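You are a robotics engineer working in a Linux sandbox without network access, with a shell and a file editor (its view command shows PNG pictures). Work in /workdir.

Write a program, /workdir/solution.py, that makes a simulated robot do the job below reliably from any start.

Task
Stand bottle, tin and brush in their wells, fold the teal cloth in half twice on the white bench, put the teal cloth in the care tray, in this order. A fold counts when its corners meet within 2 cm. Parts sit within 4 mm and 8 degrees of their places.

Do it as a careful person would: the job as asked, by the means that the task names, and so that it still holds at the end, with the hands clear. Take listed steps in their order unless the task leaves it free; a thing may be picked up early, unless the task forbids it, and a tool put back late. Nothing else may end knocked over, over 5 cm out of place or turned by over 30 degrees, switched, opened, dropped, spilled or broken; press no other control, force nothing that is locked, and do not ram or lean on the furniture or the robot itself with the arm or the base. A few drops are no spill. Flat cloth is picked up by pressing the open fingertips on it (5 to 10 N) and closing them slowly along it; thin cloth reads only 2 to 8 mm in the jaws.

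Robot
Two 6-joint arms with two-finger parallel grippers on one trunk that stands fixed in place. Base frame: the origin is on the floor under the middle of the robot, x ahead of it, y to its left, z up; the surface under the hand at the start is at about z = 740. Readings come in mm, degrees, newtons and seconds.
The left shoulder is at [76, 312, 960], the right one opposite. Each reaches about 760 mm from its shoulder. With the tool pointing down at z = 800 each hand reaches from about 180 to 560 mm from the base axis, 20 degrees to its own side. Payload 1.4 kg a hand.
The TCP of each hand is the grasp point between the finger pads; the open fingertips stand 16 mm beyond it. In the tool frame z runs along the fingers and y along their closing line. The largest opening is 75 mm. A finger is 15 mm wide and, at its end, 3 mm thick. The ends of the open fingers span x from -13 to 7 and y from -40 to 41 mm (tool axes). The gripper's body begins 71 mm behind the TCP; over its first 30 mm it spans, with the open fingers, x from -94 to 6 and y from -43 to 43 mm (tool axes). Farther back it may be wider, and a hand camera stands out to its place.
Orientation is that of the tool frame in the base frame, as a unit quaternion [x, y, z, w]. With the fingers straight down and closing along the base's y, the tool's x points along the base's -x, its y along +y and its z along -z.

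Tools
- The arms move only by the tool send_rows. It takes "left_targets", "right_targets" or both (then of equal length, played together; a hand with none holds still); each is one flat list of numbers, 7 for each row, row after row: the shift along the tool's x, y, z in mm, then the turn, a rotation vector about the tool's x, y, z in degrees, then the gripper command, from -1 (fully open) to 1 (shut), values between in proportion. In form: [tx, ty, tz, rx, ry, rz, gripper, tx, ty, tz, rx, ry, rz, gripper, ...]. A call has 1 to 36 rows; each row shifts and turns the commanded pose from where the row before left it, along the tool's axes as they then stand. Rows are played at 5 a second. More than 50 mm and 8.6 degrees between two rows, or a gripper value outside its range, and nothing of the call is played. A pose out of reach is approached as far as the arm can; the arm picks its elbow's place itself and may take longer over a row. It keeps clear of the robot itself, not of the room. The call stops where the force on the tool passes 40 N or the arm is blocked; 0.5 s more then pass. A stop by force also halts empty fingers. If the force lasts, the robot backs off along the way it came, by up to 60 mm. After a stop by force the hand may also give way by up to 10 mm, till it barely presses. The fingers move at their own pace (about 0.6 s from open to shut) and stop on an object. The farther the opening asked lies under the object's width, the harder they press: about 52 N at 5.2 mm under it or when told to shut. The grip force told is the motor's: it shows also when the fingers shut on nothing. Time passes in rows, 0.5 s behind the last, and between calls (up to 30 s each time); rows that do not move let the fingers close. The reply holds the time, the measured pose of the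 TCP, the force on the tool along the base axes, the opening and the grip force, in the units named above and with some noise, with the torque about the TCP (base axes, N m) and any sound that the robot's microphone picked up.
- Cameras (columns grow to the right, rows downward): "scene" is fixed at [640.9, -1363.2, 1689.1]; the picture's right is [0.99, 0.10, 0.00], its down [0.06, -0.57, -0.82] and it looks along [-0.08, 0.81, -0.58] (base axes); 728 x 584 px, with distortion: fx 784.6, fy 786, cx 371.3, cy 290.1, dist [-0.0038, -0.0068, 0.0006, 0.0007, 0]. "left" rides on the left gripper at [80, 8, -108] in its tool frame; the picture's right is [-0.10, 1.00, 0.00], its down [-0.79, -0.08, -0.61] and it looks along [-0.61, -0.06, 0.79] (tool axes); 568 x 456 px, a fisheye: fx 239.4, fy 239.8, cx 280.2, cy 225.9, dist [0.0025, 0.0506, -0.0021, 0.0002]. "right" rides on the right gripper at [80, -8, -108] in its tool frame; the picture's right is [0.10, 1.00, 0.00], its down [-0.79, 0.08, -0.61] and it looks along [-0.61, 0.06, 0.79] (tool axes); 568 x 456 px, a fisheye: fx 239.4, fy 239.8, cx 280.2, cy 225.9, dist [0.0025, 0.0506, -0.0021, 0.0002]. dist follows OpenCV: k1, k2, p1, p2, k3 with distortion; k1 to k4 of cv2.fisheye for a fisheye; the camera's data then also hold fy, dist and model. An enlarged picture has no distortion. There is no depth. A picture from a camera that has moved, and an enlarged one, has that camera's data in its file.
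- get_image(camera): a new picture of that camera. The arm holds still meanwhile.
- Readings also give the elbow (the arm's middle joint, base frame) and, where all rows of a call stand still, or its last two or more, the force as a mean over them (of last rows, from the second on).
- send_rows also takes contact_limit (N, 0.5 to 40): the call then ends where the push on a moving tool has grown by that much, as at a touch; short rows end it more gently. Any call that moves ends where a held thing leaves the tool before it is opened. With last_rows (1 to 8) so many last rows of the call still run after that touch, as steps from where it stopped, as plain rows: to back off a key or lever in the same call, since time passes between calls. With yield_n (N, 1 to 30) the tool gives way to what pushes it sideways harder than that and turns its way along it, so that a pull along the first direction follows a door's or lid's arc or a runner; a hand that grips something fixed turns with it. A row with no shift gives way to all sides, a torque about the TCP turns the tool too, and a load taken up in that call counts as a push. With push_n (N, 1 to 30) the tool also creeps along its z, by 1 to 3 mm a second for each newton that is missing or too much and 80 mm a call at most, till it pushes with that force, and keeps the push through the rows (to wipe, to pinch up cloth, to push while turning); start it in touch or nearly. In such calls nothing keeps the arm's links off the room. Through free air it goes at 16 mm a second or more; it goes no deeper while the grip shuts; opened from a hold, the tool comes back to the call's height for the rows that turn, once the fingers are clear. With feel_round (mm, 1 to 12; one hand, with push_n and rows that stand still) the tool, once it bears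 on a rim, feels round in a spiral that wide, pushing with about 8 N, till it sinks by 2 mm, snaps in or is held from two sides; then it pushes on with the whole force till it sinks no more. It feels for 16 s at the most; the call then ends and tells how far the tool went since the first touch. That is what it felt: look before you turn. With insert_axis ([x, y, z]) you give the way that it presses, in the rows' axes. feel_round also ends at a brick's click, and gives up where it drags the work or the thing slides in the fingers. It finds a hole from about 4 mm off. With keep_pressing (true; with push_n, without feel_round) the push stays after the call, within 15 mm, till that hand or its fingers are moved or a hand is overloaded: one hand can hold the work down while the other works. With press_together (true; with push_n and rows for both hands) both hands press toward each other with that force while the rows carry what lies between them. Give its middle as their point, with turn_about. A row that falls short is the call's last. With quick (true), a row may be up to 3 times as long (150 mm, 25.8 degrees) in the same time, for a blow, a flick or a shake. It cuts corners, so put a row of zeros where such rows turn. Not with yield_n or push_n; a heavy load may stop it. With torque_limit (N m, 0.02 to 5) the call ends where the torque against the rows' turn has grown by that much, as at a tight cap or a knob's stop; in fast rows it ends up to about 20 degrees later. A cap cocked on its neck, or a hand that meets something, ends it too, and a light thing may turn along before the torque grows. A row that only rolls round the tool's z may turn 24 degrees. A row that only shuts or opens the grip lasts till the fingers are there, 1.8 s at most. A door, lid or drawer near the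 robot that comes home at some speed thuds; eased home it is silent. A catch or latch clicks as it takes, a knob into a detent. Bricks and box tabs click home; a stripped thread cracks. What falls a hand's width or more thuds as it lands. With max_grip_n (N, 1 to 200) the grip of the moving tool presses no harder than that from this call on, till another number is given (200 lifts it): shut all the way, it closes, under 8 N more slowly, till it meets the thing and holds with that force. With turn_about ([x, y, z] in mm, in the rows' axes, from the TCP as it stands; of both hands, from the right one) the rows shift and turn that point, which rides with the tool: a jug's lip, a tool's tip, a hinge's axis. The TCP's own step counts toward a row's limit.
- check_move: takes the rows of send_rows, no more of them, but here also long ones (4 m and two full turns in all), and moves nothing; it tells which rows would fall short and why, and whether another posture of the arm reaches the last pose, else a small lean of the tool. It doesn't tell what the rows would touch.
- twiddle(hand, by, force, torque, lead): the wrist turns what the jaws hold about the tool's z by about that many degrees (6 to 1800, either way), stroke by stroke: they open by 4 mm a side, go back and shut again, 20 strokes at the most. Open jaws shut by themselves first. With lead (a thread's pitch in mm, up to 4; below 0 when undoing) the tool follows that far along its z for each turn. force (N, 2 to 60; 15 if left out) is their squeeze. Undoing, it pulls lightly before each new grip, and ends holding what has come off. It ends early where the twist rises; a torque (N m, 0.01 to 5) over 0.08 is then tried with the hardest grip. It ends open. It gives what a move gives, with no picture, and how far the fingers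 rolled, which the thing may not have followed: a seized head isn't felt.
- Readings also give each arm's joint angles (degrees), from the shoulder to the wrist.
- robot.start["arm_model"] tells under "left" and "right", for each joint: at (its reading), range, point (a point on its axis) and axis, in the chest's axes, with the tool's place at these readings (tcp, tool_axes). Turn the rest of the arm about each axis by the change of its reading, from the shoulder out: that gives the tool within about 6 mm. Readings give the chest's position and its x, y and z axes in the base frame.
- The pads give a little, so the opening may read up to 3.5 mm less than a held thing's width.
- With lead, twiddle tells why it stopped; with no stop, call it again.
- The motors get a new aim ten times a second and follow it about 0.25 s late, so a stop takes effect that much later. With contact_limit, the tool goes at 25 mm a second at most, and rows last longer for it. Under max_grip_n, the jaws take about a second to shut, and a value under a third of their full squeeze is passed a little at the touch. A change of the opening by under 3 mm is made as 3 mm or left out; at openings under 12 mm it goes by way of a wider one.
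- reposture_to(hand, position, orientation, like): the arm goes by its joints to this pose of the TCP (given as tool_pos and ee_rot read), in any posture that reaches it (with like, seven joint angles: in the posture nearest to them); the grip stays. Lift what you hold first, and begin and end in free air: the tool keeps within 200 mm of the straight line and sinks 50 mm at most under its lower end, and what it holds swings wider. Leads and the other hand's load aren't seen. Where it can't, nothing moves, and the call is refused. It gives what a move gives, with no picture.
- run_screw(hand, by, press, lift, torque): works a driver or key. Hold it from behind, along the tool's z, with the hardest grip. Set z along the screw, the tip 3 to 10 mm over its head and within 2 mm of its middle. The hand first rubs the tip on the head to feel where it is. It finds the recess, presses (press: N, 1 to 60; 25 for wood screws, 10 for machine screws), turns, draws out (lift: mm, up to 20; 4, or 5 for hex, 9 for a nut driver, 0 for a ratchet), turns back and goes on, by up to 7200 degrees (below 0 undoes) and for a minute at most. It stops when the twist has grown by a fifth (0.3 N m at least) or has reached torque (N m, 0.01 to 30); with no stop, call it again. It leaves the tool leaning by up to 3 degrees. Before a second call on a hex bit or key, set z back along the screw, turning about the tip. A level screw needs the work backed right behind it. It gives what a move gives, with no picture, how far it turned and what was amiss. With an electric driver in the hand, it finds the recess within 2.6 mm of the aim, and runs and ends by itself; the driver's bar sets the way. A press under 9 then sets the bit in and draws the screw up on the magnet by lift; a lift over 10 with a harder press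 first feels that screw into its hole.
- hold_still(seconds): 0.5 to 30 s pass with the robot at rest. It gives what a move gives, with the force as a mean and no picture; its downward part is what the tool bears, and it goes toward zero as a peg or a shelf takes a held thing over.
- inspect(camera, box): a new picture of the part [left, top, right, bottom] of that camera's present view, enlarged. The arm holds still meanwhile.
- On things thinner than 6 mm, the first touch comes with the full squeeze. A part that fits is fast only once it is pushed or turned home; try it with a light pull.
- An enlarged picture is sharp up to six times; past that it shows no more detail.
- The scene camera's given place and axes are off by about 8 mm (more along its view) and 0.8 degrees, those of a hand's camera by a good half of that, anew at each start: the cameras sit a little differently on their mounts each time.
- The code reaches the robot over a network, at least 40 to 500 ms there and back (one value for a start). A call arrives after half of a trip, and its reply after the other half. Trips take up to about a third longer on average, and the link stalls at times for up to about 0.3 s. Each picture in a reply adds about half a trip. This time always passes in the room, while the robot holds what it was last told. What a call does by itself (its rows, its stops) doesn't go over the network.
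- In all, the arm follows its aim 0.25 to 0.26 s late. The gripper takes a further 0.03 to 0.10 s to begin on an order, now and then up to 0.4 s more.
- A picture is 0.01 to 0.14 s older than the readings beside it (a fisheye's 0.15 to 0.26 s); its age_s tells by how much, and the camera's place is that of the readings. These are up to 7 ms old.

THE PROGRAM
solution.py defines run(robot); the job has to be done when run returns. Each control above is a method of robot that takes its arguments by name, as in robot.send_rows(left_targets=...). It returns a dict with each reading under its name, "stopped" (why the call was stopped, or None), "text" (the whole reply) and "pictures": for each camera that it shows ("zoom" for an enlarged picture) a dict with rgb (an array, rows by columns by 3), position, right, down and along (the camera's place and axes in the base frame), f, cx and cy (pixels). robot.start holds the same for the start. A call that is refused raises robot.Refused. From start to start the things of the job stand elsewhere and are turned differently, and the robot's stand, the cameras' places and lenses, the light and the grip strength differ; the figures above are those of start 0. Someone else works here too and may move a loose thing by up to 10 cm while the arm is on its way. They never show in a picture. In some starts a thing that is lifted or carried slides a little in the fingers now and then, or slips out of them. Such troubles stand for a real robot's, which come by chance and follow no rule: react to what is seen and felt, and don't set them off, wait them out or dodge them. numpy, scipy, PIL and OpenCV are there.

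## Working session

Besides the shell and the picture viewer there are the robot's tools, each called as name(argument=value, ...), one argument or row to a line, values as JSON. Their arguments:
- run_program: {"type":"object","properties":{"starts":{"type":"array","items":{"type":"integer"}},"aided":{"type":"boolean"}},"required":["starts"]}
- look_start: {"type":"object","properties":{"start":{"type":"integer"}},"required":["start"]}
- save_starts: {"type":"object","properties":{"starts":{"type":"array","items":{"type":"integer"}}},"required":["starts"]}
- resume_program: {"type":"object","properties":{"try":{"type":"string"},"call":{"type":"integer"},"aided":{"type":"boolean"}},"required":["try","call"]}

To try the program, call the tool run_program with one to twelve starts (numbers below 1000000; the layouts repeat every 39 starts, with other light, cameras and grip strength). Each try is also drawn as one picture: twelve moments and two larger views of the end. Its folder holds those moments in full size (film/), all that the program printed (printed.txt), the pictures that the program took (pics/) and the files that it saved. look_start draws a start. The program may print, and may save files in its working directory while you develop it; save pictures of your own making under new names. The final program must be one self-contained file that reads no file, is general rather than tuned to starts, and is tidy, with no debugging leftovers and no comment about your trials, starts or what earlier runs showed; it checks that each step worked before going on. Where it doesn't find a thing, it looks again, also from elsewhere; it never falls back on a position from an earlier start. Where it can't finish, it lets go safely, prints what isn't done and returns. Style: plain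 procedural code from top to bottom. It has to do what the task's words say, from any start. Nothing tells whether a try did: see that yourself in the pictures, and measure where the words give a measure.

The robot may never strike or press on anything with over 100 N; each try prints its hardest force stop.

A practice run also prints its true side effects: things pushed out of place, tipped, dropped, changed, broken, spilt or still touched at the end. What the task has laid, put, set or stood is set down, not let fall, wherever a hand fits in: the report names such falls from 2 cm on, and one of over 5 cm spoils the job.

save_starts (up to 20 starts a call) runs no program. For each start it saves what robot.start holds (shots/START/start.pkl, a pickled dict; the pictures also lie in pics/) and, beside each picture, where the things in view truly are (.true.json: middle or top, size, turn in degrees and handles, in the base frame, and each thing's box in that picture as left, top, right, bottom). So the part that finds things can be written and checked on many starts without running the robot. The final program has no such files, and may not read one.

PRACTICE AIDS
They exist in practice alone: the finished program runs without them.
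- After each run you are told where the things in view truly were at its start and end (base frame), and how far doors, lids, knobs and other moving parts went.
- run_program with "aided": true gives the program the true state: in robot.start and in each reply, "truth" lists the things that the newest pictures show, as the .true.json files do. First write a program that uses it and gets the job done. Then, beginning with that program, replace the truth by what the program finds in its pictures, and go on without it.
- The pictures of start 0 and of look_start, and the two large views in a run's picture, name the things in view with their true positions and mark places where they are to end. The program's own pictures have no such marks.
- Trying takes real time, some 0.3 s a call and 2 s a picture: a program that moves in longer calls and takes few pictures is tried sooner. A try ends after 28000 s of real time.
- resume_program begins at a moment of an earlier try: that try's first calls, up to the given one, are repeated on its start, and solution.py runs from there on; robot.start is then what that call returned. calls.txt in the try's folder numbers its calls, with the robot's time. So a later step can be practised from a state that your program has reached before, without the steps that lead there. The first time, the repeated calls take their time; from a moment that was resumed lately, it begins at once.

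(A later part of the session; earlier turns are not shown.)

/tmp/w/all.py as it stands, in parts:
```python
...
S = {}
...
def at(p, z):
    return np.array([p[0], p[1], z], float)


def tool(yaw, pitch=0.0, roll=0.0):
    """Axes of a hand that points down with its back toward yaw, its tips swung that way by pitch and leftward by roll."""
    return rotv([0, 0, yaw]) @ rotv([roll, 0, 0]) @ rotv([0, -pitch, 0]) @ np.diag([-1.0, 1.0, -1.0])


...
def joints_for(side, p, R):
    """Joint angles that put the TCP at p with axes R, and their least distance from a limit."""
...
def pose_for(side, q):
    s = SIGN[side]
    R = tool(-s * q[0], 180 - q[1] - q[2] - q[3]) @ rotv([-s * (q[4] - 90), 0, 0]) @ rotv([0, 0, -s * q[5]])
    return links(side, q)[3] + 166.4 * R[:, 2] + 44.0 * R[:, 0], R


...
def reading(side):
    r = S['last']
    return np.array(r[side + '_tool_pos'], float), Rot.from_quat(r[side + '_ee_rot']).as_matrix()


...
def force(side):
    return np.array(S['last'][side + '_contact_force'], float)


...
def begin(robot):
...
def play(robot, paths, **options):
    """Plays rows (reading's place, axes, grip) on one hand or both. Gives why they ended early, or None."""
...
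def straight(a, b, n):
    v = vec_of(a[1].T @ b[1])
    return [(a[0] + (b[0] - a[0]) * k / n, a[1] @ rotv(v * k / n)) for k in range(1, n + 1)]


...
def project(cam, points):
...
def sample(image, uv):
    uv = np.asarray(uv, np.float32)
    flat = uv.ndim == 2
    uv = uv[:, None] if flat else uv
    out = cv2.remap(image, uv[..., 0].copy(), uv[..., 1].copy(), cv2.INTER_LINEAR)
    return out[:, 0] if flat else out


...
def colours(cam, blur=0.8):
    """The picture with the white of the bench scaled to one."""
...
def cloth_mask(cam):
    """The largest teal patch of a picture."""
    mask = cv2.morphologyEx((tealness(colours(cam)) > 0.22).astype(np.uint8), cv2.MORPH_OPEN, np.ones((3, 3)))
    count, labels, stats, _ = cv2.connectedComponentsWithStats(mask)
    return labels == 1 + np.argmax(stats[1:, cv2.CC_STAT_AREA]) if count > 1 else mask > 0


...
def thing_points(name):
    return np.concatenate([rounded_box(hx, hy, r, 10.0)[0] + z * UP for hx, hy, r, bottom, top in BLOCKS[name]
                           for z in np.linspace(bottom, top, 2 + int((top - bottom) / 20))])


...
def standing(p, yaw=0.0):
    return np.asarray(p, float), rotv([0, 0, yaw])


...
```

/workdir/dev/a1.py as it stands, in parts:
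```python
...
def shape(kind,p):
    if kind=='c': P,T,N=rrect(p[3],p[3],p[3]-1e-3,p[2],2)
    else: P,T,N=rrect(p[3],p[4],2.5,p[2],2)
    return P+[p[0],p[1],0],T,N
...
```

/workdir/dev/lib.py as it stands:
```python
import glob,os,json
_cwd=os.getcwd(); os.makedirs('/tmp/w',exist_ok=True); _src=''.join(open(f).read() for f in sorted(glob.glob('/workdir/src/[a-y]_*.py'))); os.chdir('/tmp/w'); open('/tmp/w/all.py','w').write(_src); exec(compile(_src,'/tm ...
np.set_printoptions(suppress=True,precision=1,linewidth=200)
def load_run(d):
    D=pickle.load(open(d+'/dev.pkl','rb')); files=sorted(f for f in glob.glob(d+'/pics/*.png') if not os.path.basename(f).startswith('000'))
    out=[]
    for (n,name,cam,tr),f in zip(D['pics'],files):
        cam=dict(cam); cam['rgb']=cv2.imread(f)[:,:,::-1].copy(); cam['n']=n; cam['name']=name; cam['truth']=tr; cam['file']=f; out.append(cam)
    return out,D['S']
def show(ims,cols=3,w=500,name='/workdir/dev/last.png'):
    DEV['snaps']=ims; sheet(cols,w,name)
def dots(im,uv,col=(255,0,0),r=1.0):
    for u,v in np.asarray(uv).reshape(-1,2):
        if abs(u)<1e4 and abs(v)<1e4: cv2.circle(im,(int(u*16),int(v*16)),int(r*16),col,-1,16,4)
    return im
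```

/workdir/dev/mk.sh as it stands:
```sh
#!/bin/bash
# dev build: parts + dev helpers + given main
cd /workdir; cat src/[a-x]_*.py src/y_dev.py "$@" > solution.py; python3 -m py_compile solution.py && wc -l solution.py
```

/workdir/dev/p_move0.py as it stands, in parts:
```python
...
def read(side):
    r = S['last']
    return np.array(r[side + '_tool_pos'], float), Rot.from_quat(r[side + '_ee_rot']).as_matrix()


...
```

View /workdir/runs/017_start36/film.png

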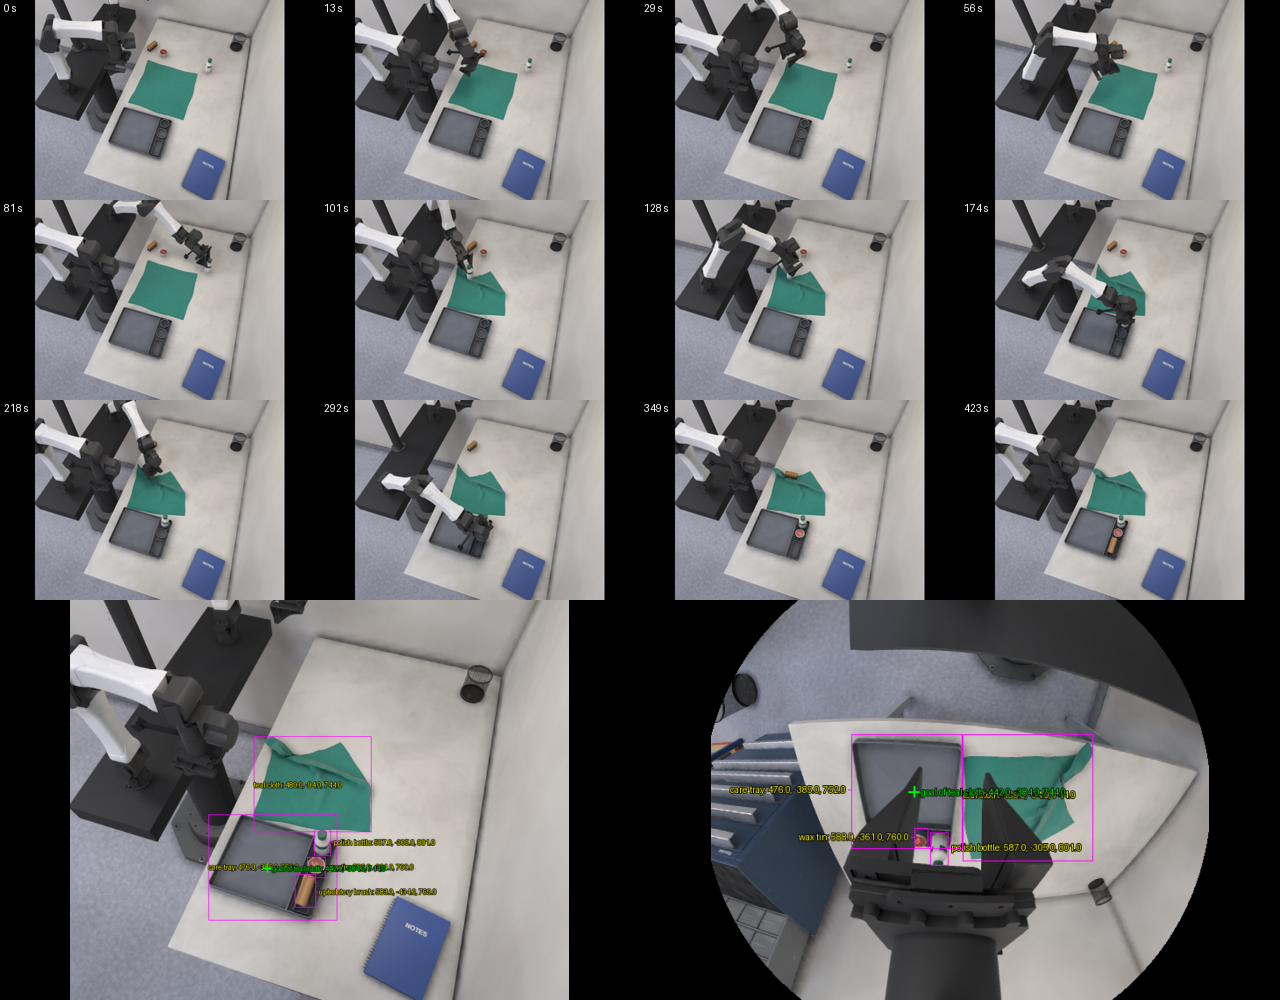

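```bash
cd /workdir; sed -n '/PLAN right tin/,/PLAN left brush/p' runs/017_start26/log.txt | grep -v "picture" | cut -c1-250 | sed -e 's/ dR\[[^]]*\]//' | tail -24; echo; sed -n '/PLAN right tin/,/PLAN left brush/p' runs/017_start36/log.txt | grep -v "picture" | cut -c1-250 | sed -e 's/ dR\[[^]]*\]//' | tail -9;  grep -A2 feel_round runs/017_start0/log.txt | cut -c1-200; python3 - <<'E'
exec(open('/workdir/dev/lib.py').read())
cams,_=load_run('/workdir/runs/017_start0')
show([c['rgb'] for c in cams if 'tag' in c and c['name']=='right'],7,280)
E
```

```text
  #171 t196.7 r n4 p[ 631.9 -261.4  792.4] d[-3.2  0.3 -1.4] F[5.2 0.1 0.4] w46.4 g58.0  
     TEXT ['stops so far: 1, the hardest at 40 N']
  #172 t197.5 r n1 p[ 635.  -259.7  794.3] d[-2.9  2.1 -0.7] F[-14.5   1.4   0.2] w46.4 g58.2  
     TEXT ['stops so far: 1, the hardest at 40 N']
  #173 t198.3 r n1 p[ 636.6 -263.2  794.7] d[-1.5  0.2  0.2] F[ 7.9 -0.8 -0.9] w46.4 g58.0  
     TEXT ['stops so far: 1, the hardest at 40 N']
  #174 t199.3 r n1 p[ 635.3 -260.7  789.5] d[-1.4  1.3 -4.2] F[16.2 -2.3 -2.8] w46.4 g58.1  
     TEXT ['stops so far: 1, the hardest at 40 N']
  #175 t200.1 r n1 p[ 633.4 -263.2  790.7] d[-3.2 -0.4 -6.8] F[-11.1   1.1  -0.7] w46.4 g58.0  
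     TEXT ['stops so far: 1, the hardest at 40 N']
   TRUE tin [ 636.2 -255.7  772. ] -50.0 tilt 1 [756.0, 789.0]
  #178 t220.2 r n5 p[ 637.8 -265.6  774.6] d[  0.6  -3.3 -21.8] F[2.7 2.1 8.1] w46.4 g58.0 {'push_n': 6, 'feel_round': 6, 'insert_axis': [0.6378863712928501, -0.007793297925658481, 0.7700910607365096]} 
     TEXT ['the right tool went since the first touch: [1.4, 0.3, -0.4]', 'stops so far: 1, the hardest at 40 N']
depth [ 2.6 -4.  -3.1]
   TRUE tin [ 641.2 -254.6  761. ] -48.0 tilt 3 [743.0, 779.0]
  #181 t221.8 r n2 p[ 639.4 -271.7  771.2] d[ 1.5 -6.2 -3.4] F[-1.8  1.4  7.8] w62.5 g0.1  
     TEXT ['stops so far: 1, the hardest at 40 N']
  #182 t223.3 r n4 p[ 615.5 -297.1  773.7] d[ -4.5   1.8 -28.4] F[11.8 -0.4  0.4] w62.3 g0.0  
     TEXT ['stops so far: 1, the hardest at 40 N']
   TRUE tin [ 617.5 -279.9  760. ] -47.0 tilt 0 [744.0, 776.0]
  #184 t227.7 r n18 p[ 234.5 -368.1 1004.4] d[ 1.7 13.   3.7] F[ 1.9 -0.7  3. ] w62.5 g0.1  
     TEXT ['stops so far: 1, the hardest at 40 N']
tin [-21.5 -23.8   0. ]
PLAN left brush 24.07982214854813 [543.8 278.  777. ] [452.  -15.7 741.5]

     TEXT ['the right tool went since the first touch: [1.5, 0.8, -1.2]']
depth [ 2.3  1.  -9. ]
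   TRUE tin [ 598.4 -356.1  761. ] 148.0 tilt 2 [744.0, 777.0]
  #177 t294.9 r n2 p[ 594.5 -358.3  770.7] d[-0.8  1.4 -0.9] F[-3.8  0.1  9.6] w60.0 g0.1  
  #178 t296.7 r n4 p[ 583.3 -375.   776. ] d[  4.1   6.6 -30.2] F[ 4.2  1.1 -1.1] w61.5 g0.1  
   TRUE tin [ 589.3 -367.   760. ] 149.0 tilt 0 [744.0, 776.0]
  #180 t301.5 r n16 p[ 252.1 -300.2 1007.2] d[ 2.  -0.   6.7] F[0.9 0.5 0.1] w61.5 g0.1  
tin [-6.3 -9.9  0. ]
PLAN left brush 23.762362724952254 [347.9 227.1 777. ] [416.6 -16.8 741.5]
  #103 t130.3 r n5 p[ 602.2 -257.3  809.5] d[ -1.5  -2.2 -33.1] dR[-0.5  2.2  0.1] F[-1.9  0.5  8.8] w38.8 g52.2 {'push_n': 6, 'feel_round': 6, 'insert_axis': [0.4173210982691516, -0.00170621908135605
     TEXT ['the right tool went since the first touch: [2.5, -1.0, 0.1]']
depth [ 2.9 -2.6 -1.3]
--
  #170 t215.6 r n5 p[ 604.6 -313.6  779.4] d[  2.8   1.2 -28.9] dR[ 0.3 -0.7 -1.3] F[-4.9 -1.   7.8] w45.9 g51.5 {'push_n': 6, 'feel_round': 6, 'insert_axis': [0.4981823173888872, 0.004951366664744666
     TEXT ['the right tool went since the first touch: [1.4, 0.6, 0.1]']
depth [ 2.6  2.3 -1.8]
--
  #238 t304.7 r n5 p[ 602.2 -395.4  780.3] d[  2.8  -3.7 -10.8] dR[-1.  -3.2 -0.5] F[-2.2  0.3  9.4] w30.3 g51.6 {'push_n': 6, 'feel_round': 6, 'insert_axis': [0.06442939987639365, 0.09886906235809512
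     TEXT ['the right tool went since the first touch: [2.2, 0.7, 0.7]']
depth [ 2.7 -1.1  0.2]
```

View /workdir/dev/last.png

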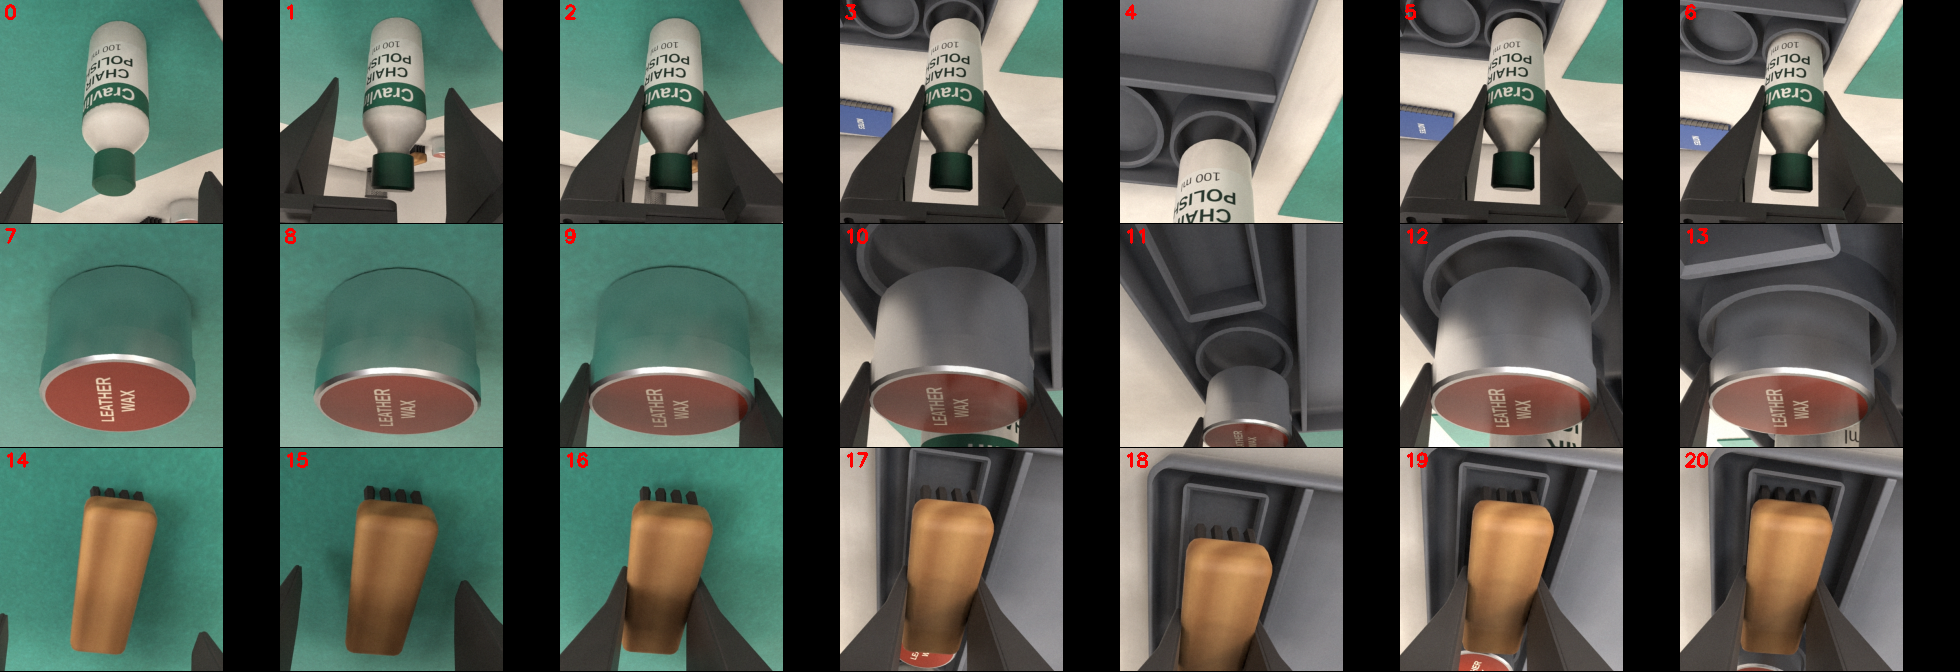

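```bash
cd /workdir; cat > dev/m8.py <<'E'


def run(robot):
    begin(robot)
    s = 'right'
    out = []
    for place, R in ((np.array([600, -260, 900.0]), tool(5, 30)), (np.array([430, -260, 880.0]), tool(60, 25))):
        q0 = joints_for(s, place, R)[0]
        def go(q, rows=1):
            play(robot, {s: [(*x, -1) for x in straight(S['aim'][s], pose_for(s, q), rows)]})
            out.append((q.copy(), joints_for(s, *reading(s))[0], force(s), S['last']['t']))
        go(q0, 16)
        for j in range(6):
            for a in [.4, .8, 1.2, 1.6, 1.4, 1.2, 1.0, .8, .6, .4, .2, 0, -.4, -.8, -.8, -.4, 0, .4, 0]:
                go(q0 + np.eye(6)[j] * a * (1 if j < 3 else 2))
    pickle.dump(out, open('fr.pkl', 'wb'))
E
dev/mk.sh dev/m8.py; cat > dev/a7.py <<'E'
import pickle,sys,glob,numpy as np
np.set_printoptions(suppress=True,precision=2,linewidth=200)
for d in sorted(glob.glob('/workdir/runs/018_*')):
    o=pickle.load(open(d+'/fr.pkl','rb')); print(d)
    for b in range(2):
        blk=o[b*115:(b+1)*115]; q0=blk[0][0]; print('q0',q0,'err',blk[0][1]-q0)
        for j in range(6):
            seg=blk[1+19*j:20+19*j]
            print(j,' '.join('%5.2f'%(x[1][j]-x[0][j]) for x in seg))
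E
```

```text
1186 solution.py
```

run_program(
  starts=[0,26,36],
  aided=true,
)

```text
start 0: the program ran to its end; ended at 200 s after 230 calls; force stops 0; side effects: none; picture: runs/018_start0/film.png
truly, at the start (base frame, mm): polish bottle middle [370.0, 341.0, 797.0], turned 27.0 degrees; wax tin middle [521.0, 271.0, 756.0], turned -97.0 degrees; upholstery brush middle [617.0, 298.0, 758.0], turned 25.0 degrees; teal cloth middle [520.0, -2.0, 741.0], its own corners [[345.0, 176.0, 741.0], [345.0, -167.0, 741.0], [687.0, -173.0, 741.0], [686.0, 170.0, 741.0]], 100% lying open; white bench top [645.0, -15.0, 740.0], turned -90.0 degrees; care tray top [461.0, -325.0, 744.0], turned -90.0 degrees; care tray middle [495.0, -325.0, 752.0], turned -90.0 degrees
truly, at the end (base frame, mm): polish bottle middle [370.0, 341.0, 797.0], turned 27.0 degrees; wax tin middle [521.0, 271.0, 756.0], turned -97.0 degrees; upholstery brush middle [617.0, 298.0, 758.0], turned 25.0 degrees; teal cloth middle [520.0, -2.0, 741.0], its own corners [[345.0, 176.0, 741.0], [345.0, -167.0, 741.0], [687.0, -173.0, 741.0], [686.0, 170.0, 741.0]], 100% lying open; white bench top [645.0, -15.0, 740.0], turned -90.0 degrees; care tray top [461.0, -325.0, 744.0], turned -90.0 degrees; care tray middle [495.0, -325.0, 752.0], turned -90.0 degrees

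start 26: the program ran to its end; ended at 197 s after 230 calls; force stops 0; side effects: none; picture: runs/018_start26/film.png
truly, at the start (base frame, mm): polish bottle middle [686.0, 290.0, 797.0], turned -56.0 degrees; wax tin middle [449.0, 472.0, 756.0], turned -9.0 degrees; upholstery brush middle [568.0, 287.0, 758.0], turned -114.0 degrees; teal cloth middle [582.0, 48.0, 741.0], its own corners [[391.0, 210.0, 741.0], [422.0, -132.0, 741.0], [763.0, -108.0, 741.0], [732.0, 234.0, 741.0]], 100% lying open; white bench top [695.0, 35.0, 740.0], turned -90.0 degrees; care tray top [511.0, -275.0, 744.0], turned -90.0 degrees; care tray middle [545.0, -275.0, 752.0], turned -90.0 degrees
truly, at the end (base frame, mm): polish bottle middle [686.0, 290.0, 797.0], turned -56.0 degrees; wax tin middle [449.0, 472.0, 756.0], turned -9.0 degrees; upholstery brush middle [568.0, 287.0, 758.0], turned -114.0 degrees; teal cloth middle [582.0, 48.0, 741.0], its own corners [[391.0, 210.0, 741.0], [422.0, -132.0, 741.0], [763.0, -108.0, 741.0], [732.0, 234.0, 741.0]], 100% lying open; white bench top [695.0, 35.0, 740.0], turned -90.0 degrees; care tray top [511.0, -275.0, 744.0], turned -90.0 degrees; care tray middle [545.0, -275.0, 752.0], turned -90.0 degrees

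start 36: the program ran to its end; ended at 276 s after 230 calls; force stops 0; side effects: none; picture: runs/018_start36/film.png
truly, at the start (base frame, mm): polish bottle middle [754.0, 149.0, 797.0], turned 147.0 degrees; wax tin middle [447.0, 194.0, 756.0], turned 158.0 degrees; upholstery brush middle [353.0, 233.0, 758.0], turned -112.0 degrees; teal cloth middle [533.0, -60.0, 741.0], its own corners [[360.0, 121.0, 741.0], [355.0, -222.0, 741.0], [697.0, -234.0, 741.0], [702.0, 109.0, 741.0]], 100% lying open; white bench top [645.0, -65.0, 740.0], turned -90.0 degrees; care tray top [461.0, -375.0, 744.0], turned -90.0 degrees; care tray middle [495.0, -375.0, 752.0], turned -90.0 degrees
truly, at the end (base frame, mm): polish bottle middle [754.0, 149.0, 797.0], turned 147.0 degrees; wax tin middle [447.0, 194.0, 756.0], turned 158.0 degrees; upholstery brush middle [353.0, 233.0, 758.0], turned -112.0 degrees; teal cloth middle [533.0, -60.0, 741.0], its own corners [[360.0, 121.0, 741.0], [355.0, -222.0, 741.0], [697.0, -234.0, 741.0], [702.0, 109.0, 741.0]], 100% lying open; white bench top [645.0, -65.0, 740.0], turned -90.0 degrees; care tray top [461.0, -375.0, 744.0], turned -90.0 degrees; care tray middle [495.0, -375.0, 752.0], turned -90.0 degrees
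```

```bash
cd /workdir; python3 dev/a7.py; echo "cmd: .4   .8  1.2   1.6   1.4   1.2   1.0    .8    .6    .4    .2     0   -.4   -.8   -.8   -.4     0    .4     0"
```

```text
/workdir/runs/018_start0
q0 [ 4.17 45.3  61.99 42.72 89.58 -0.72] err [-0.   -0.41  0.36 -0.    0.1   0.23]
0 -0.11  0.04 -0.12 -0.05  0.05  0.08  0.19  0.24  0.23  0.22  0.25  0.24  0.27  0.13  0.12 -0.01 -0.08 -0.03  0.11
1 -0.57 -0.60 -0.37 -0.56 -0.42 -0.17 -0.09  0.06  0.28  0.65  0.46  0.30  0.24  0.33  0.41  0.06 -0.22 -0.43 -0.00
2 -0.19 -0.39  0.56  0.11 -0.20  0.23  0.18 -0.09  0.19  0.22  0.36  0.32 -0.09  0.32  0.51  0.23  0.14  0.25  0.30
3  0.09 -0.60 -0.40 -0.53 -0.05  0.23  0.44  0.57  0.11  0.17 -0.15  0.10  0.52  0.41  0.44 -0.16 -0.65 -0.27 -0.08
4 -0.31 -0.27 -0.37 -0.32 -0.04 -0.02  0.32  0.30  0.46  0.44  0.47  0.26  0.24  0.25  0.21 -0.23 -0.14 -0.12  0.03
5 -0.40 -0.43 -0.12 -0.19  0.08  0.23  0.37  0.35  0.59  0.33  0.18  0.30  0.17  0.12  0.13  0.04 -0.43 -0.24  0.20
q0 [  2.2   17.99 106.65  41.41  69.05 -55.21] err [ 0.24  0.3  -0.02 -0.3   0.29  0.41]
0 -0.08 -0.05  0.07  0.01  0.09  0.18  0.16  0.05  0.08  0.11  0.11  0.15  0.21  0.09  0.11  0.04 -0.11 -0.22 -0.06
1 -0.18 -0.42 -0.39 -0.38 -0.19 -0.01  0.13  0.25  0.49  0.61  0.40  0.52  0.48  0.36  0.42  0.06 -0.15 -0.27  0.19
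2 -0.03 -0.06  0.22  0.03 -0.03  0.22  0.16  0.14  0.27  0.47  0.32  0.26  0.19  0.09  0.08  0.03 -0.11  0.05  0.39
3 -0.20 -0.49  0.07 -0.59 -0.07 -0.14 -0.12 -0.23 -0.02  0.08  0.13  0.26  0.21  0.14  0.01 -0.66 -0.45 -0.60  0.03
4 -0.23 -0.14 -0.43 -0.36 -0.01 -0.01  0.13  0.40  0.39  0.39  0.62  0.35  0.15  0.08  0.08 -0.32 -0.31 -0.49 -0.07
5  0.03 -0.20  0.02  0.06  0.35  0.16  0.42  0.51  0.61  0.55  0.65  0.57  0.47  0.26  0.26 -0.01  0.14 -0.16  0.47
/workdir/runs/018_start26
q0 [ 4.17 45.3  61.99 42.72 89.58 -0.72] err [ 0.26 -0.51  0.55 -0.09  0.42  0.28]
0  0.15 -0.30 -0.06 -0.11  0.09  0.14  0.17  0.25  0.30  0.19  0.13  0.26  0.13  0.23  0.26 -0.06 -0.03 -0.07  0.03
1 -0.14 -0.31 -0.46 -0.28 -0.26 -0.01  0.19  0.44  0.59  0.13  0.39  0.38  0.33  0.52  0.52  0.15 -0.37 -0.28  0.10
2 -0.25  0.25  0.82  0.79  0.48  0.56  0.81 -0.07  0.04 -0.26 -0.11 -0.20  0.03  0.49  0.29  0.02  0.22  0.86  0.92
3 -0.50 -0.69 -0.81 -1.05 -0.20 -0.46  0.11 -0.31 -0.64  0.11  0.04 -0.14  0.42  0.29  0.34 -0.27 -0.04 -0.28 -0.01
4 -0.11 -0.16 -0.30 -0.29  0.03  0.19  0.24  0.11  0.23  0.45  0.08  0.59  0.41  0.53  0.66 -0.11  0.00 -0.27  0.22
5 -0.16 -0.08 -0.02 -0.34  0.06  0.04  0.20  0.21  0.18  0.45  0.49  0.25  0.49  0.42  0.26  0.16 -0.21 -0.10  0.23
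q0 [  2.2   17.99 106.65  41.41  69.05 -55.21] err [ 0.13  0.13  0.12 -0.25  0.26  0.4 ]
0  0.06 -0.13 -0.24 -0.07  0.06  0.11  0.21  0.23  0.33  0.31  0.29  0.14  0.13  0.14  0.16 -0.13 -0.23 -0.14  0.13
1 -0.40 -0.37 -0.39 -0.02  0.12  0.22  0.45  0.60  0.57  0.30  0.61  0.65  0.48  0.47  0.48  0.16 -0.19 -0.35  0.02
2  0.11  0.30  0.04  0.10  0.21  0.47  0.70  0.41  0.45  0.21  0.34  0.35  0.13  0.35  0.31 -0.10 -0.06  0.10  0.23
3 -0.75 -0.64 -0.66 -0.44 -0.22 -0.06 -0.13 -0.29 -0.25 -0.36 -0.17  0.07 -0.18 -0.15 -0.14 -0.46 -0.57 -0.79 -0.51
4 -0.43 -0.34 -0.19 -0.24  0.09  0.18  0.38  0.25  0.44  0.07  0.25  0.30  0.11  0.16  0.16 -0.34 -0.46 -0.30 -0.01
5  0.31 -0.02 -0.16  0.03  0.44  0.37  0.69  0.73  0.71  0.62  0.68  0.76  0.66  0.66  0.66  0.19  0.40  0.03  0.34
/workdir/runs/018_start36
q0 [ 4.17 45.3  61.99 42.72 89.58 -0.72] err [-0.04  0.08 -0.13  0.47 -0.02 -0.13]
0 -0.10 -0.11 -0.10 -0.02 -0.14  0.07  0.12  0.22  0.25  0.15  0.14  0.19  0.28  0.05  0.06 -0.09 -0.22 -0.20 -0.09
1  0.17 -0.04  0.01 -0.27  0.11  0.19  0.40  0.47  0.65  0.93  0.48  0.62  0.52  1.13  1.13  0.59  0.35 -0.19  0.12
2  0.63  0.07  0.51  0.23  0.06 -0.19  0.31  0.18  0.39  0.09 -0.26 -0.03  0.54  0.51  0.49  0.26  0.08  0.54 -0.01
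3 -0.76 -0.75 -0.94 -0.73 -0.09  0.09  0.05 -0.11  0.18  0.52  0.57  0.06 -0.48 -0.11 -0.13 -0.59 -0.07 -0.14  0.02
4 -0.39 -0.21 -0.59 -0.50  0.07 -0.04  0.02  0.20  0.43  0.20  0.09  0.32  0.17  0.06  0.24 -0.23 -0.00 -0.37 -0.07
5 -0.07 -0.04 -0.38 -0.21  0.19  0.13  0.04  0.21  0.19  0.22 -0.01  0.52  0.33  0.16  0.15 -0.17 -0.55 -0.16 -0.00
q0 [  2.2   17.99 106.65  41.41  69.05 -55.21] err [ 0.18  0.24  0.13 -0.43  0.1   0.32]
0  0.07  0.11 -0.01 -0.03  0.11  0.18  0.23  0.23  0.29  0.40  0.14  0.12 -0.09 -0.01  0.01 -0.05 -0.24 -0.23 -0.06
1 -0.20 -0.45 -0.00 -0.19  0.02  0.22  0.42  0.62  0.58  0.73  0.85  0.69  0.65  0.64  0.79  0.35  0.01 -0.27  0.21
2 -0.04  0.03  0.00 -0.09  0.10  0.23  0.23  0.34  0.05  0.09  0.24  0.48 -0.05  0.21  0.18 -0.14  0.36  0.09 -0.06
3 -0.47 -0.48 -0.36 -0.45 -0.17  0.14  0.41  0.14  0.27  0.35  0.17  0.50  0.19  0.42  0.42 -0.19 -0.62 -0.56  0.08
4 -0.47 -0.30 -0.49 -0.37  0.02 -0.32 -0.19  0.26  0.17  0.27  0.24  0.00 -0.01  0.23  0.30 -0.46 -0.42 -0.45 -0.00
5  0.07  0.17  0.03  0.03  0.31  0.08 -0.03  0.33  0.46  0.43  0.39  0.36  0.54  0.39  0.39  0.10  0.25  0.15  0.30
cmd: .4   .8  1.2   1.6   1.4   1.2   1.0    .8    .6    .4    .2     0   -.4   -.8   -.8   -.4     0    .4     0
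```

```bash
cd /workdir; cat > dev/a7.py <<'E'
exec(open('/workdir/dev/lib.py').read())
np.set_printoptions(suppress=True,precision=2,linewidth=200)
d='/workdir/runs/018_start26'
o=pickle.load(open(d+'/fr.pkl','rb'))
for k in list(range(1,20))+list(range(96,115)):
    x=o[k]; print(k,'%.1f'%x[3],x[0]-o[0][0],x[1]-x[0],pose_for('right',x[1])[0]-pose_for('right',x[0])[0],x[2])
E
python3 dev/a7.py
```

```text
1 4.6 [0.4 0.  0.  0.  0.  0. ] [ 0.15 -0.64  0.69 -0.19  0.62  0.28] [-1.51 -0.27  2.1 ] [-2.2 -0.7  0.5]
2 5.5 [0.8 0.  0.  0.  0.  0. ] [-0.3  -0.47  0.33 -0.06 -0.02  0.16] [-0.49 -2.74  2.4 ] [-1.7  0.7 -1.9]
3 6.3 [1.2 0.  0.  0.  0.  0. ] [-0.06 -0.35  0.19 -0.03  0.18  0.27] [-0.24 -0.9   2.1 ] [-1.1 -0.5 -0.2]
4 7.2 [1.6 0.  0.  0.  0.  0. ] [-0.11  0.2  -0.84  0.81  0.11  0.17] [ 0.23 -1.26  1.9 ] [-11.8  -1.2  -1.6]
5 8.0 [1.4 0.  0.  0.  0.  0. ] [ 0.09  0.01 -0.43  0.24  0.24  0.13] [0.84 0.32 2.1 ] [2.4 0.1 0.1]
6 8.8 [1.2 0.  0.  0.  0.  0. ] [ 0.14  0.12 -0.29  0.24  0.07  0.15] [0.06 1.2  0.3 ] [-5.1 -1.  -0.2]
7 9.6 [1. 0. 0. 0. 0. 0.] [ 0.17  0.16 -0.39  0.29  0.02  0.12] [0.18 1.68 0.4 ] [4.1 1.  1.2]
8 10.4 [0.8 0.  0.  0.  0.  0. ] [ 0.25  0.11 -0.07  0.25  0.15  0.31] [-0.99  2.06 -0.9 ] [ 2.5  0.  -0.1]
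9 11.2 [0.6 0.  0.  0.  0.  0. ] [ 0.3   0.11 -0.    0.18  0.1   0.29] [-1.05  2.65 -1.2 ] [-0.5 -0.6 -1.4]
10 12.0 [0.4 0.  0.  0.  0.  0. ] [ 0.19  0.09 -0.    0.19  0.09  0.11] [-1.01  1.53 -1.1 ] [-1.4  1.1  0.2]
11 12.8 [0.2 0.  0.  0.  0.  0. ] [ 0.13  0.13 -0.04  0.2  -0.04 -0.12] [-0.86  1.22 -1.2 ] [-0.2  0.  -1.5]
12 13.7 [0. 0. 0. 0. 0. 0.] [ 0.26  0.16  0.2  -0.05  0.24  0.1 ] [-1.   1.8 -2.6] [-11.2  -0.2  -2.3]
13 14.5 [-0.4  0.   0.   0.   0.   0. ] [ 0.13  0.03 -0.23  0.27  0.21  0.05] [-0.17  0.67  0.7 ] [ 6.   0.5 -0.9]
14 15.3 [-0.8  0.   0.   0.   0.   0. ] [ 0.23  0.05 -0.25  0.16  0.26  0.09] [0.29 1.54 0.8 ] [ 0.9 -0.4  0.5]
15 16.1 [-0.8  0.   0.   0.   0.   0. ] [ 0.26  0.05 -0.26  0.16  0.28  0.11] [0.29 1.74 0.8 ] [ 1.3 -0.3  0.4]
16 16.9 [-0.4  0.   0.   0.   0.   0. ] [-0.06  0.14  0.09  0.2   0.11 -0.11] [-1.27 -1.03 -2.1 ] [ 1.8 -0.5  0.2]
17 17.8 [0. 0. 0. 0. 0. 0.] [-0.03  0.12  0.21 -0.01  0.29  0.15] [-0.9 -1.1 -2.3] [ 1.6 -0.4 -0.3]
18 18.6 [0.4 0.  0.  0.  0.  0. ] [-0.07  0.08  0.32  0.03  0.13  0.08] [-1.51 -1.07 -2.6 ] [-6.7  0.1 -2.3]
19 19.4 [0. 0. 0. 0. 0. 0.] [ 0.03 -0.07  0.74 -0.6   0.02 -0.08] [-0.7  0.1 -2.8] [-8.1  0.8 -1.5]
96 84.7 [0.  0.  0.  0.  0.  0.8] [ 0.1  -0.26  0.37 -0.17  0.24 -0.16] [-0.65  0.09  0.4 ] [ 0.7 -0.2 -0.6]
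97 85.5 [0.  0.  0.  0.  0.  1.6] [ 0.15 -0.3   0.53 -0.3   0.25 -0.08] [-0.81  0.57  0.09] [-2.1 -0.3 -1.7]
98 86.4 [0.  0.  0.  0.  0.  2.4] [ 0.05 -0.31  0.5  -0.28  0.21 -0.02] [-0.67 -0.24  0.28] [-0.7  0.2 -1. ]
99 87.2 [0.  0.  0.  0.  0.  3.2] [ 0.05 -0.31  0.53 -0.32  0.22 -0.34] [-0.65 -0.45  0.17] [ 0.1 -0.5  0. ]
100 88.0 [0.  0.  0.  0.  0.  2.8] [ 0.05 -0.31  0.53 -0.32  0.22  0.06] [-0.66 -0.15  0.17] [-0.1 -0.1 -0.1]
101 88.8 [0.  0.  0.  0.  0.  2.4] [ 0.12 -0.45  0.8  -0.56  0.25  0.04] [-0.77  0.36  0.18] [-0.2  0.1  0.1]
102 89.6 [0. 0. 0. 0. 0. 2.] [ 0.22 -0.4   0.61 -0.41  0.22  0.2 ] [-0.69  1.57  0.69] [-1.8 -0.5 -2.5]
103 90.4 [0.  0.  0.  0.  0.  1.6] [ 0.06 -0.27  0.47 -0.28  0.18  0.21] [-0.61  0.17  0.09] [1.4 0.3 0.4]
104 91.2 [0.  0.  0.  0.  0.  1.2] [ 0.11 -0.28  0.49 -0.28  0.2   0.18] [-0.73  0.58  0.1 ] [2.4 0.3 0.3]
105 92.1 [0.  0.  0.  0.  0.  0.8] [ 0.09 -0.25  0.44 -0.26  0.16  0.45] [-0.65  0.69  0.1 ] [0.2 0.  0.9]
106 92.9 [0.  0.  0.  0.  0.  0.4] [-0.04 -0.52  1.07 -0.61  0.15  0.49] [-1.57 -0.51 -0.6 ] [11.6  1.3  0.6]
107 93.7 [0. 0. 0. 0. 0. 0.] [ 0.03 -0.41  0.77 -0.3   0.11  0.25] [-1.7  0.  -0.3] [-1.9  0.5  0.1]
108 94.5 [ 0.   0.   0.   0.   0.  -0.8] [ 0.22 -0.32  0.6  -0.21  0.25  0.49] [-1.56  1.61 -0.3 ] [3.2 0.9 0.8]
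109 95.3 [ 0.   0.   0.   0.   0.  -1.6] [ 0.21 -0.44  0.65 -0.25  0.37  0.42] [-1.42  1.12  0.59] [ 6.7 -0.4  1. ]
110 96.2 [ 0.   0.   0.   0.   0.  -1.6] [ 0.11 -0.29  0.41 -0.02  0.18  0.26] [-1.42  0.62  0.29] [-1.2 -0.5  0.1]
111 97.0 [ 0.   0.   0.   0.   0.  -0.8] [ 0.12 -0.39  0.6  -0.24  0.25  0.16] [-1.26  0.41  0.4 ] [-2.2 -0.2 -0.1]
112 97.8 [0. 0. 0. 0. 0. 0.] [ 0.08 -0.38  0.53 -0.19  0.24 -0.21] [-1.1 -0.2  0.6] [ 1.6 -0.4  0.3]
113 98.6 [0.  0.  0.  0.  0.  0.8] [ 0.16 -0.39  0.54 -0.21  0.27 -0.1 ] [-1.15  0.59  0.7 ] [2.3 1.3 0.6]
114 99.4 [0. 0. 0. 0. 0. 0.] [-0.   -0.27  0.26  0.06  0.09  0.23] [-1.1 -0.2  0.8] [-2.3  0.1 -2.1]
```

```bash
cd /workdir; python3 - <<'E'
exec(open('/workdir/dev/lib.py').read())
cams,S0=load_run('/workdir/runs/017_start0')
T=[c for c in cams if 'tag' in c]
print([(i,c['name'][0],c['tag'][0],c['rgb'].shape[:2],int(c['f'])) for i,c in enumerate(T)][:14])
R=[c for c in T if c['name']=='right']; Lc=[c for c in T if c['name']=='left']
def gam(im): return (255*(im/255.)**0.6).astype(np.uint8)
show([gam(R[11]['rgb']),gam(R[4]['rgb']),gam(R[18]['rgb']),Lc[0]['rgb'],Lc[5]['rgb'],Lc[10]['rgb']],3,640)
E
```

```text
[(0, 'l', 'hover', (568, 568), 925), (1, 'l', 'open', (568, 568), 588), (2, 'l', 'held', (568, 568), 588), (3, 'l', 'carried', (568, 568), 589), (4, 'l', 'down', (568, 568), 588), (5, 'r', 'hover', (568, 568), 793), (6, 'r', 'open', (568, 568), 517), (7, 'r', 'held', (568, 568), 518), (8, 'r', 'carried', (568, 568), 515), (9, 'r', 'well', (568, 568), 730), (10, 'r', 'rim', (568, 568), 513), (11, 'r', 'down', (568, 568), 518), (12, 'l', 'hover', (568, 568), 1441), (13, 'l', 'open', (568, 568), 1231)]
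```

View /workdir/dev/last.png

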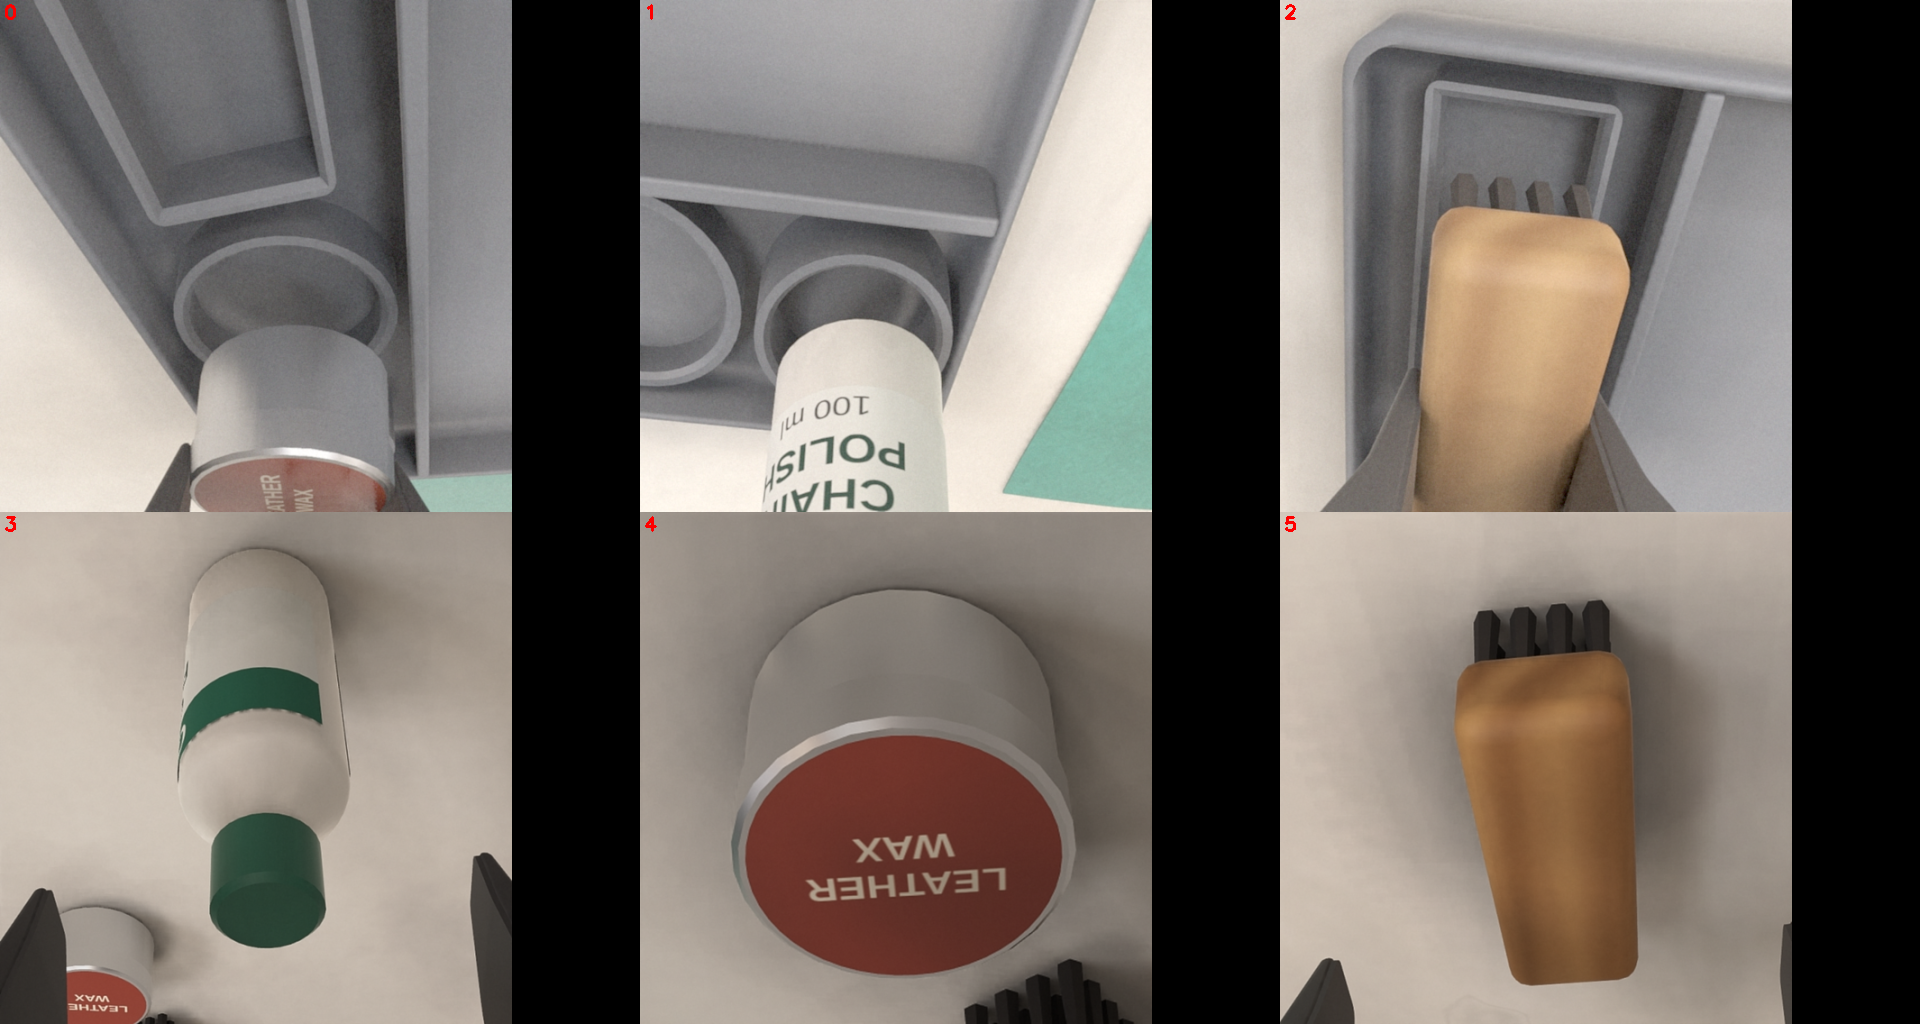

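```bash
cd /workdir; cat > dev/a8.py <<'E'
exec(open('/workdir/dev/lib.py').read())
np.set_printoptions(suppress=True,precision=2,linewidth=200)
NAMES={'bottle':'polish bottle','tin':'wax tin','brush':'upholstery brush'}
st={k:[] for k in ('bottle','tin','brush','cloth')}; ims=[]
for n in range(39):
    d=pickle.load(open(f'/workdir/shots/{n}/start.pkl','rb'))
    for cn in ('scene',):
        cam={k:(np.asarray(v,float) if k in('position','right','down','along') else v) for k,v in d['pictures'][cn].items()}
        T={t['name']:t for t in json.load(open(f'/workdir/shots/{n}/pics/000_{cn}.true.json'))['things']}
        c=colours(cam,0.5)
        bx=[]
        for k,v in NAMES.items():
            if v not in T: continue
            t=T[v]; pl=standing(at(t['centre'],740),t['yaw']); uv=project(cam,thing_points(k)@pl[1].T+pl[0]); b=np.array(t['box']).reshape(2,2); bx.append(b)
            sh=b.mean(0)-(uv.min(0)+uv.max(0))/2
            p={'bottle':[[0,0,106],[0,0,112]],'tin':[[16,0,32],[-16,0,32],[0,16,32],[0,-16,32]],'brush':[[0,0,33],[20,0,33],[-20,0,33]]}[k]
            st[k].append(np.r_[n,np.median(sample(c,project(cam,np.array(p,float)@pl[1].T+pl[0])+sh),0)])
        m=cloth_mask(cam); st['cloth'].append(np.r_[n,np.median(c[m],0)])
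        b=np.concatenate(bx); lo=np.maximum(b.min(0)-8,0); hi=b.max(0)+8
        ims.append(cam['rgb'][lo[1]:hi[1],lo[0]:hi[0]])
for k,v in st.items():
    v=np.array(v); r,g,b=v[:,1:].T
    print(k,len(v),'g',np.percentile(g,[0,10,50,90,100]),'r-g',np.percentile((r-g)/(r+g),[0,10,50,90,100]),'g-b',np.percentile((g-b)/(g+b),[0,10,50,90,100]))
show(ims,8,240)
E
python3 dev/a8.py
```

```text
bottle 39 g [0.45 0.49 0.53 0.57 0.58] r-g [-0.33 -0.31 -0.29 -0.27 -0.24] g-b [0.07 0.08 0.08 0.09 0.1 ]
tin 39 g [0.23 0.3  0.33 0.36 0.45] r-g [0.12 0.27 0.32 0.35 0.43] g-b [0.03 0.05 0.07 0.08 0.14]
brush 39 g [0.41 0.51 0.57 0.6  0.64] r-g [0.13 0.13 0.15 0.16 0.16] g-b [0.17 0.19 0.2  0.21 0.23]
cloth 39 g [0.59 0.63 0.67 0.7  0.75] r-g [-0.4  -0.37 -0.34 -0.27 -0.23] g-b [0.03 0.03 0.04 0.04 0.05]
```

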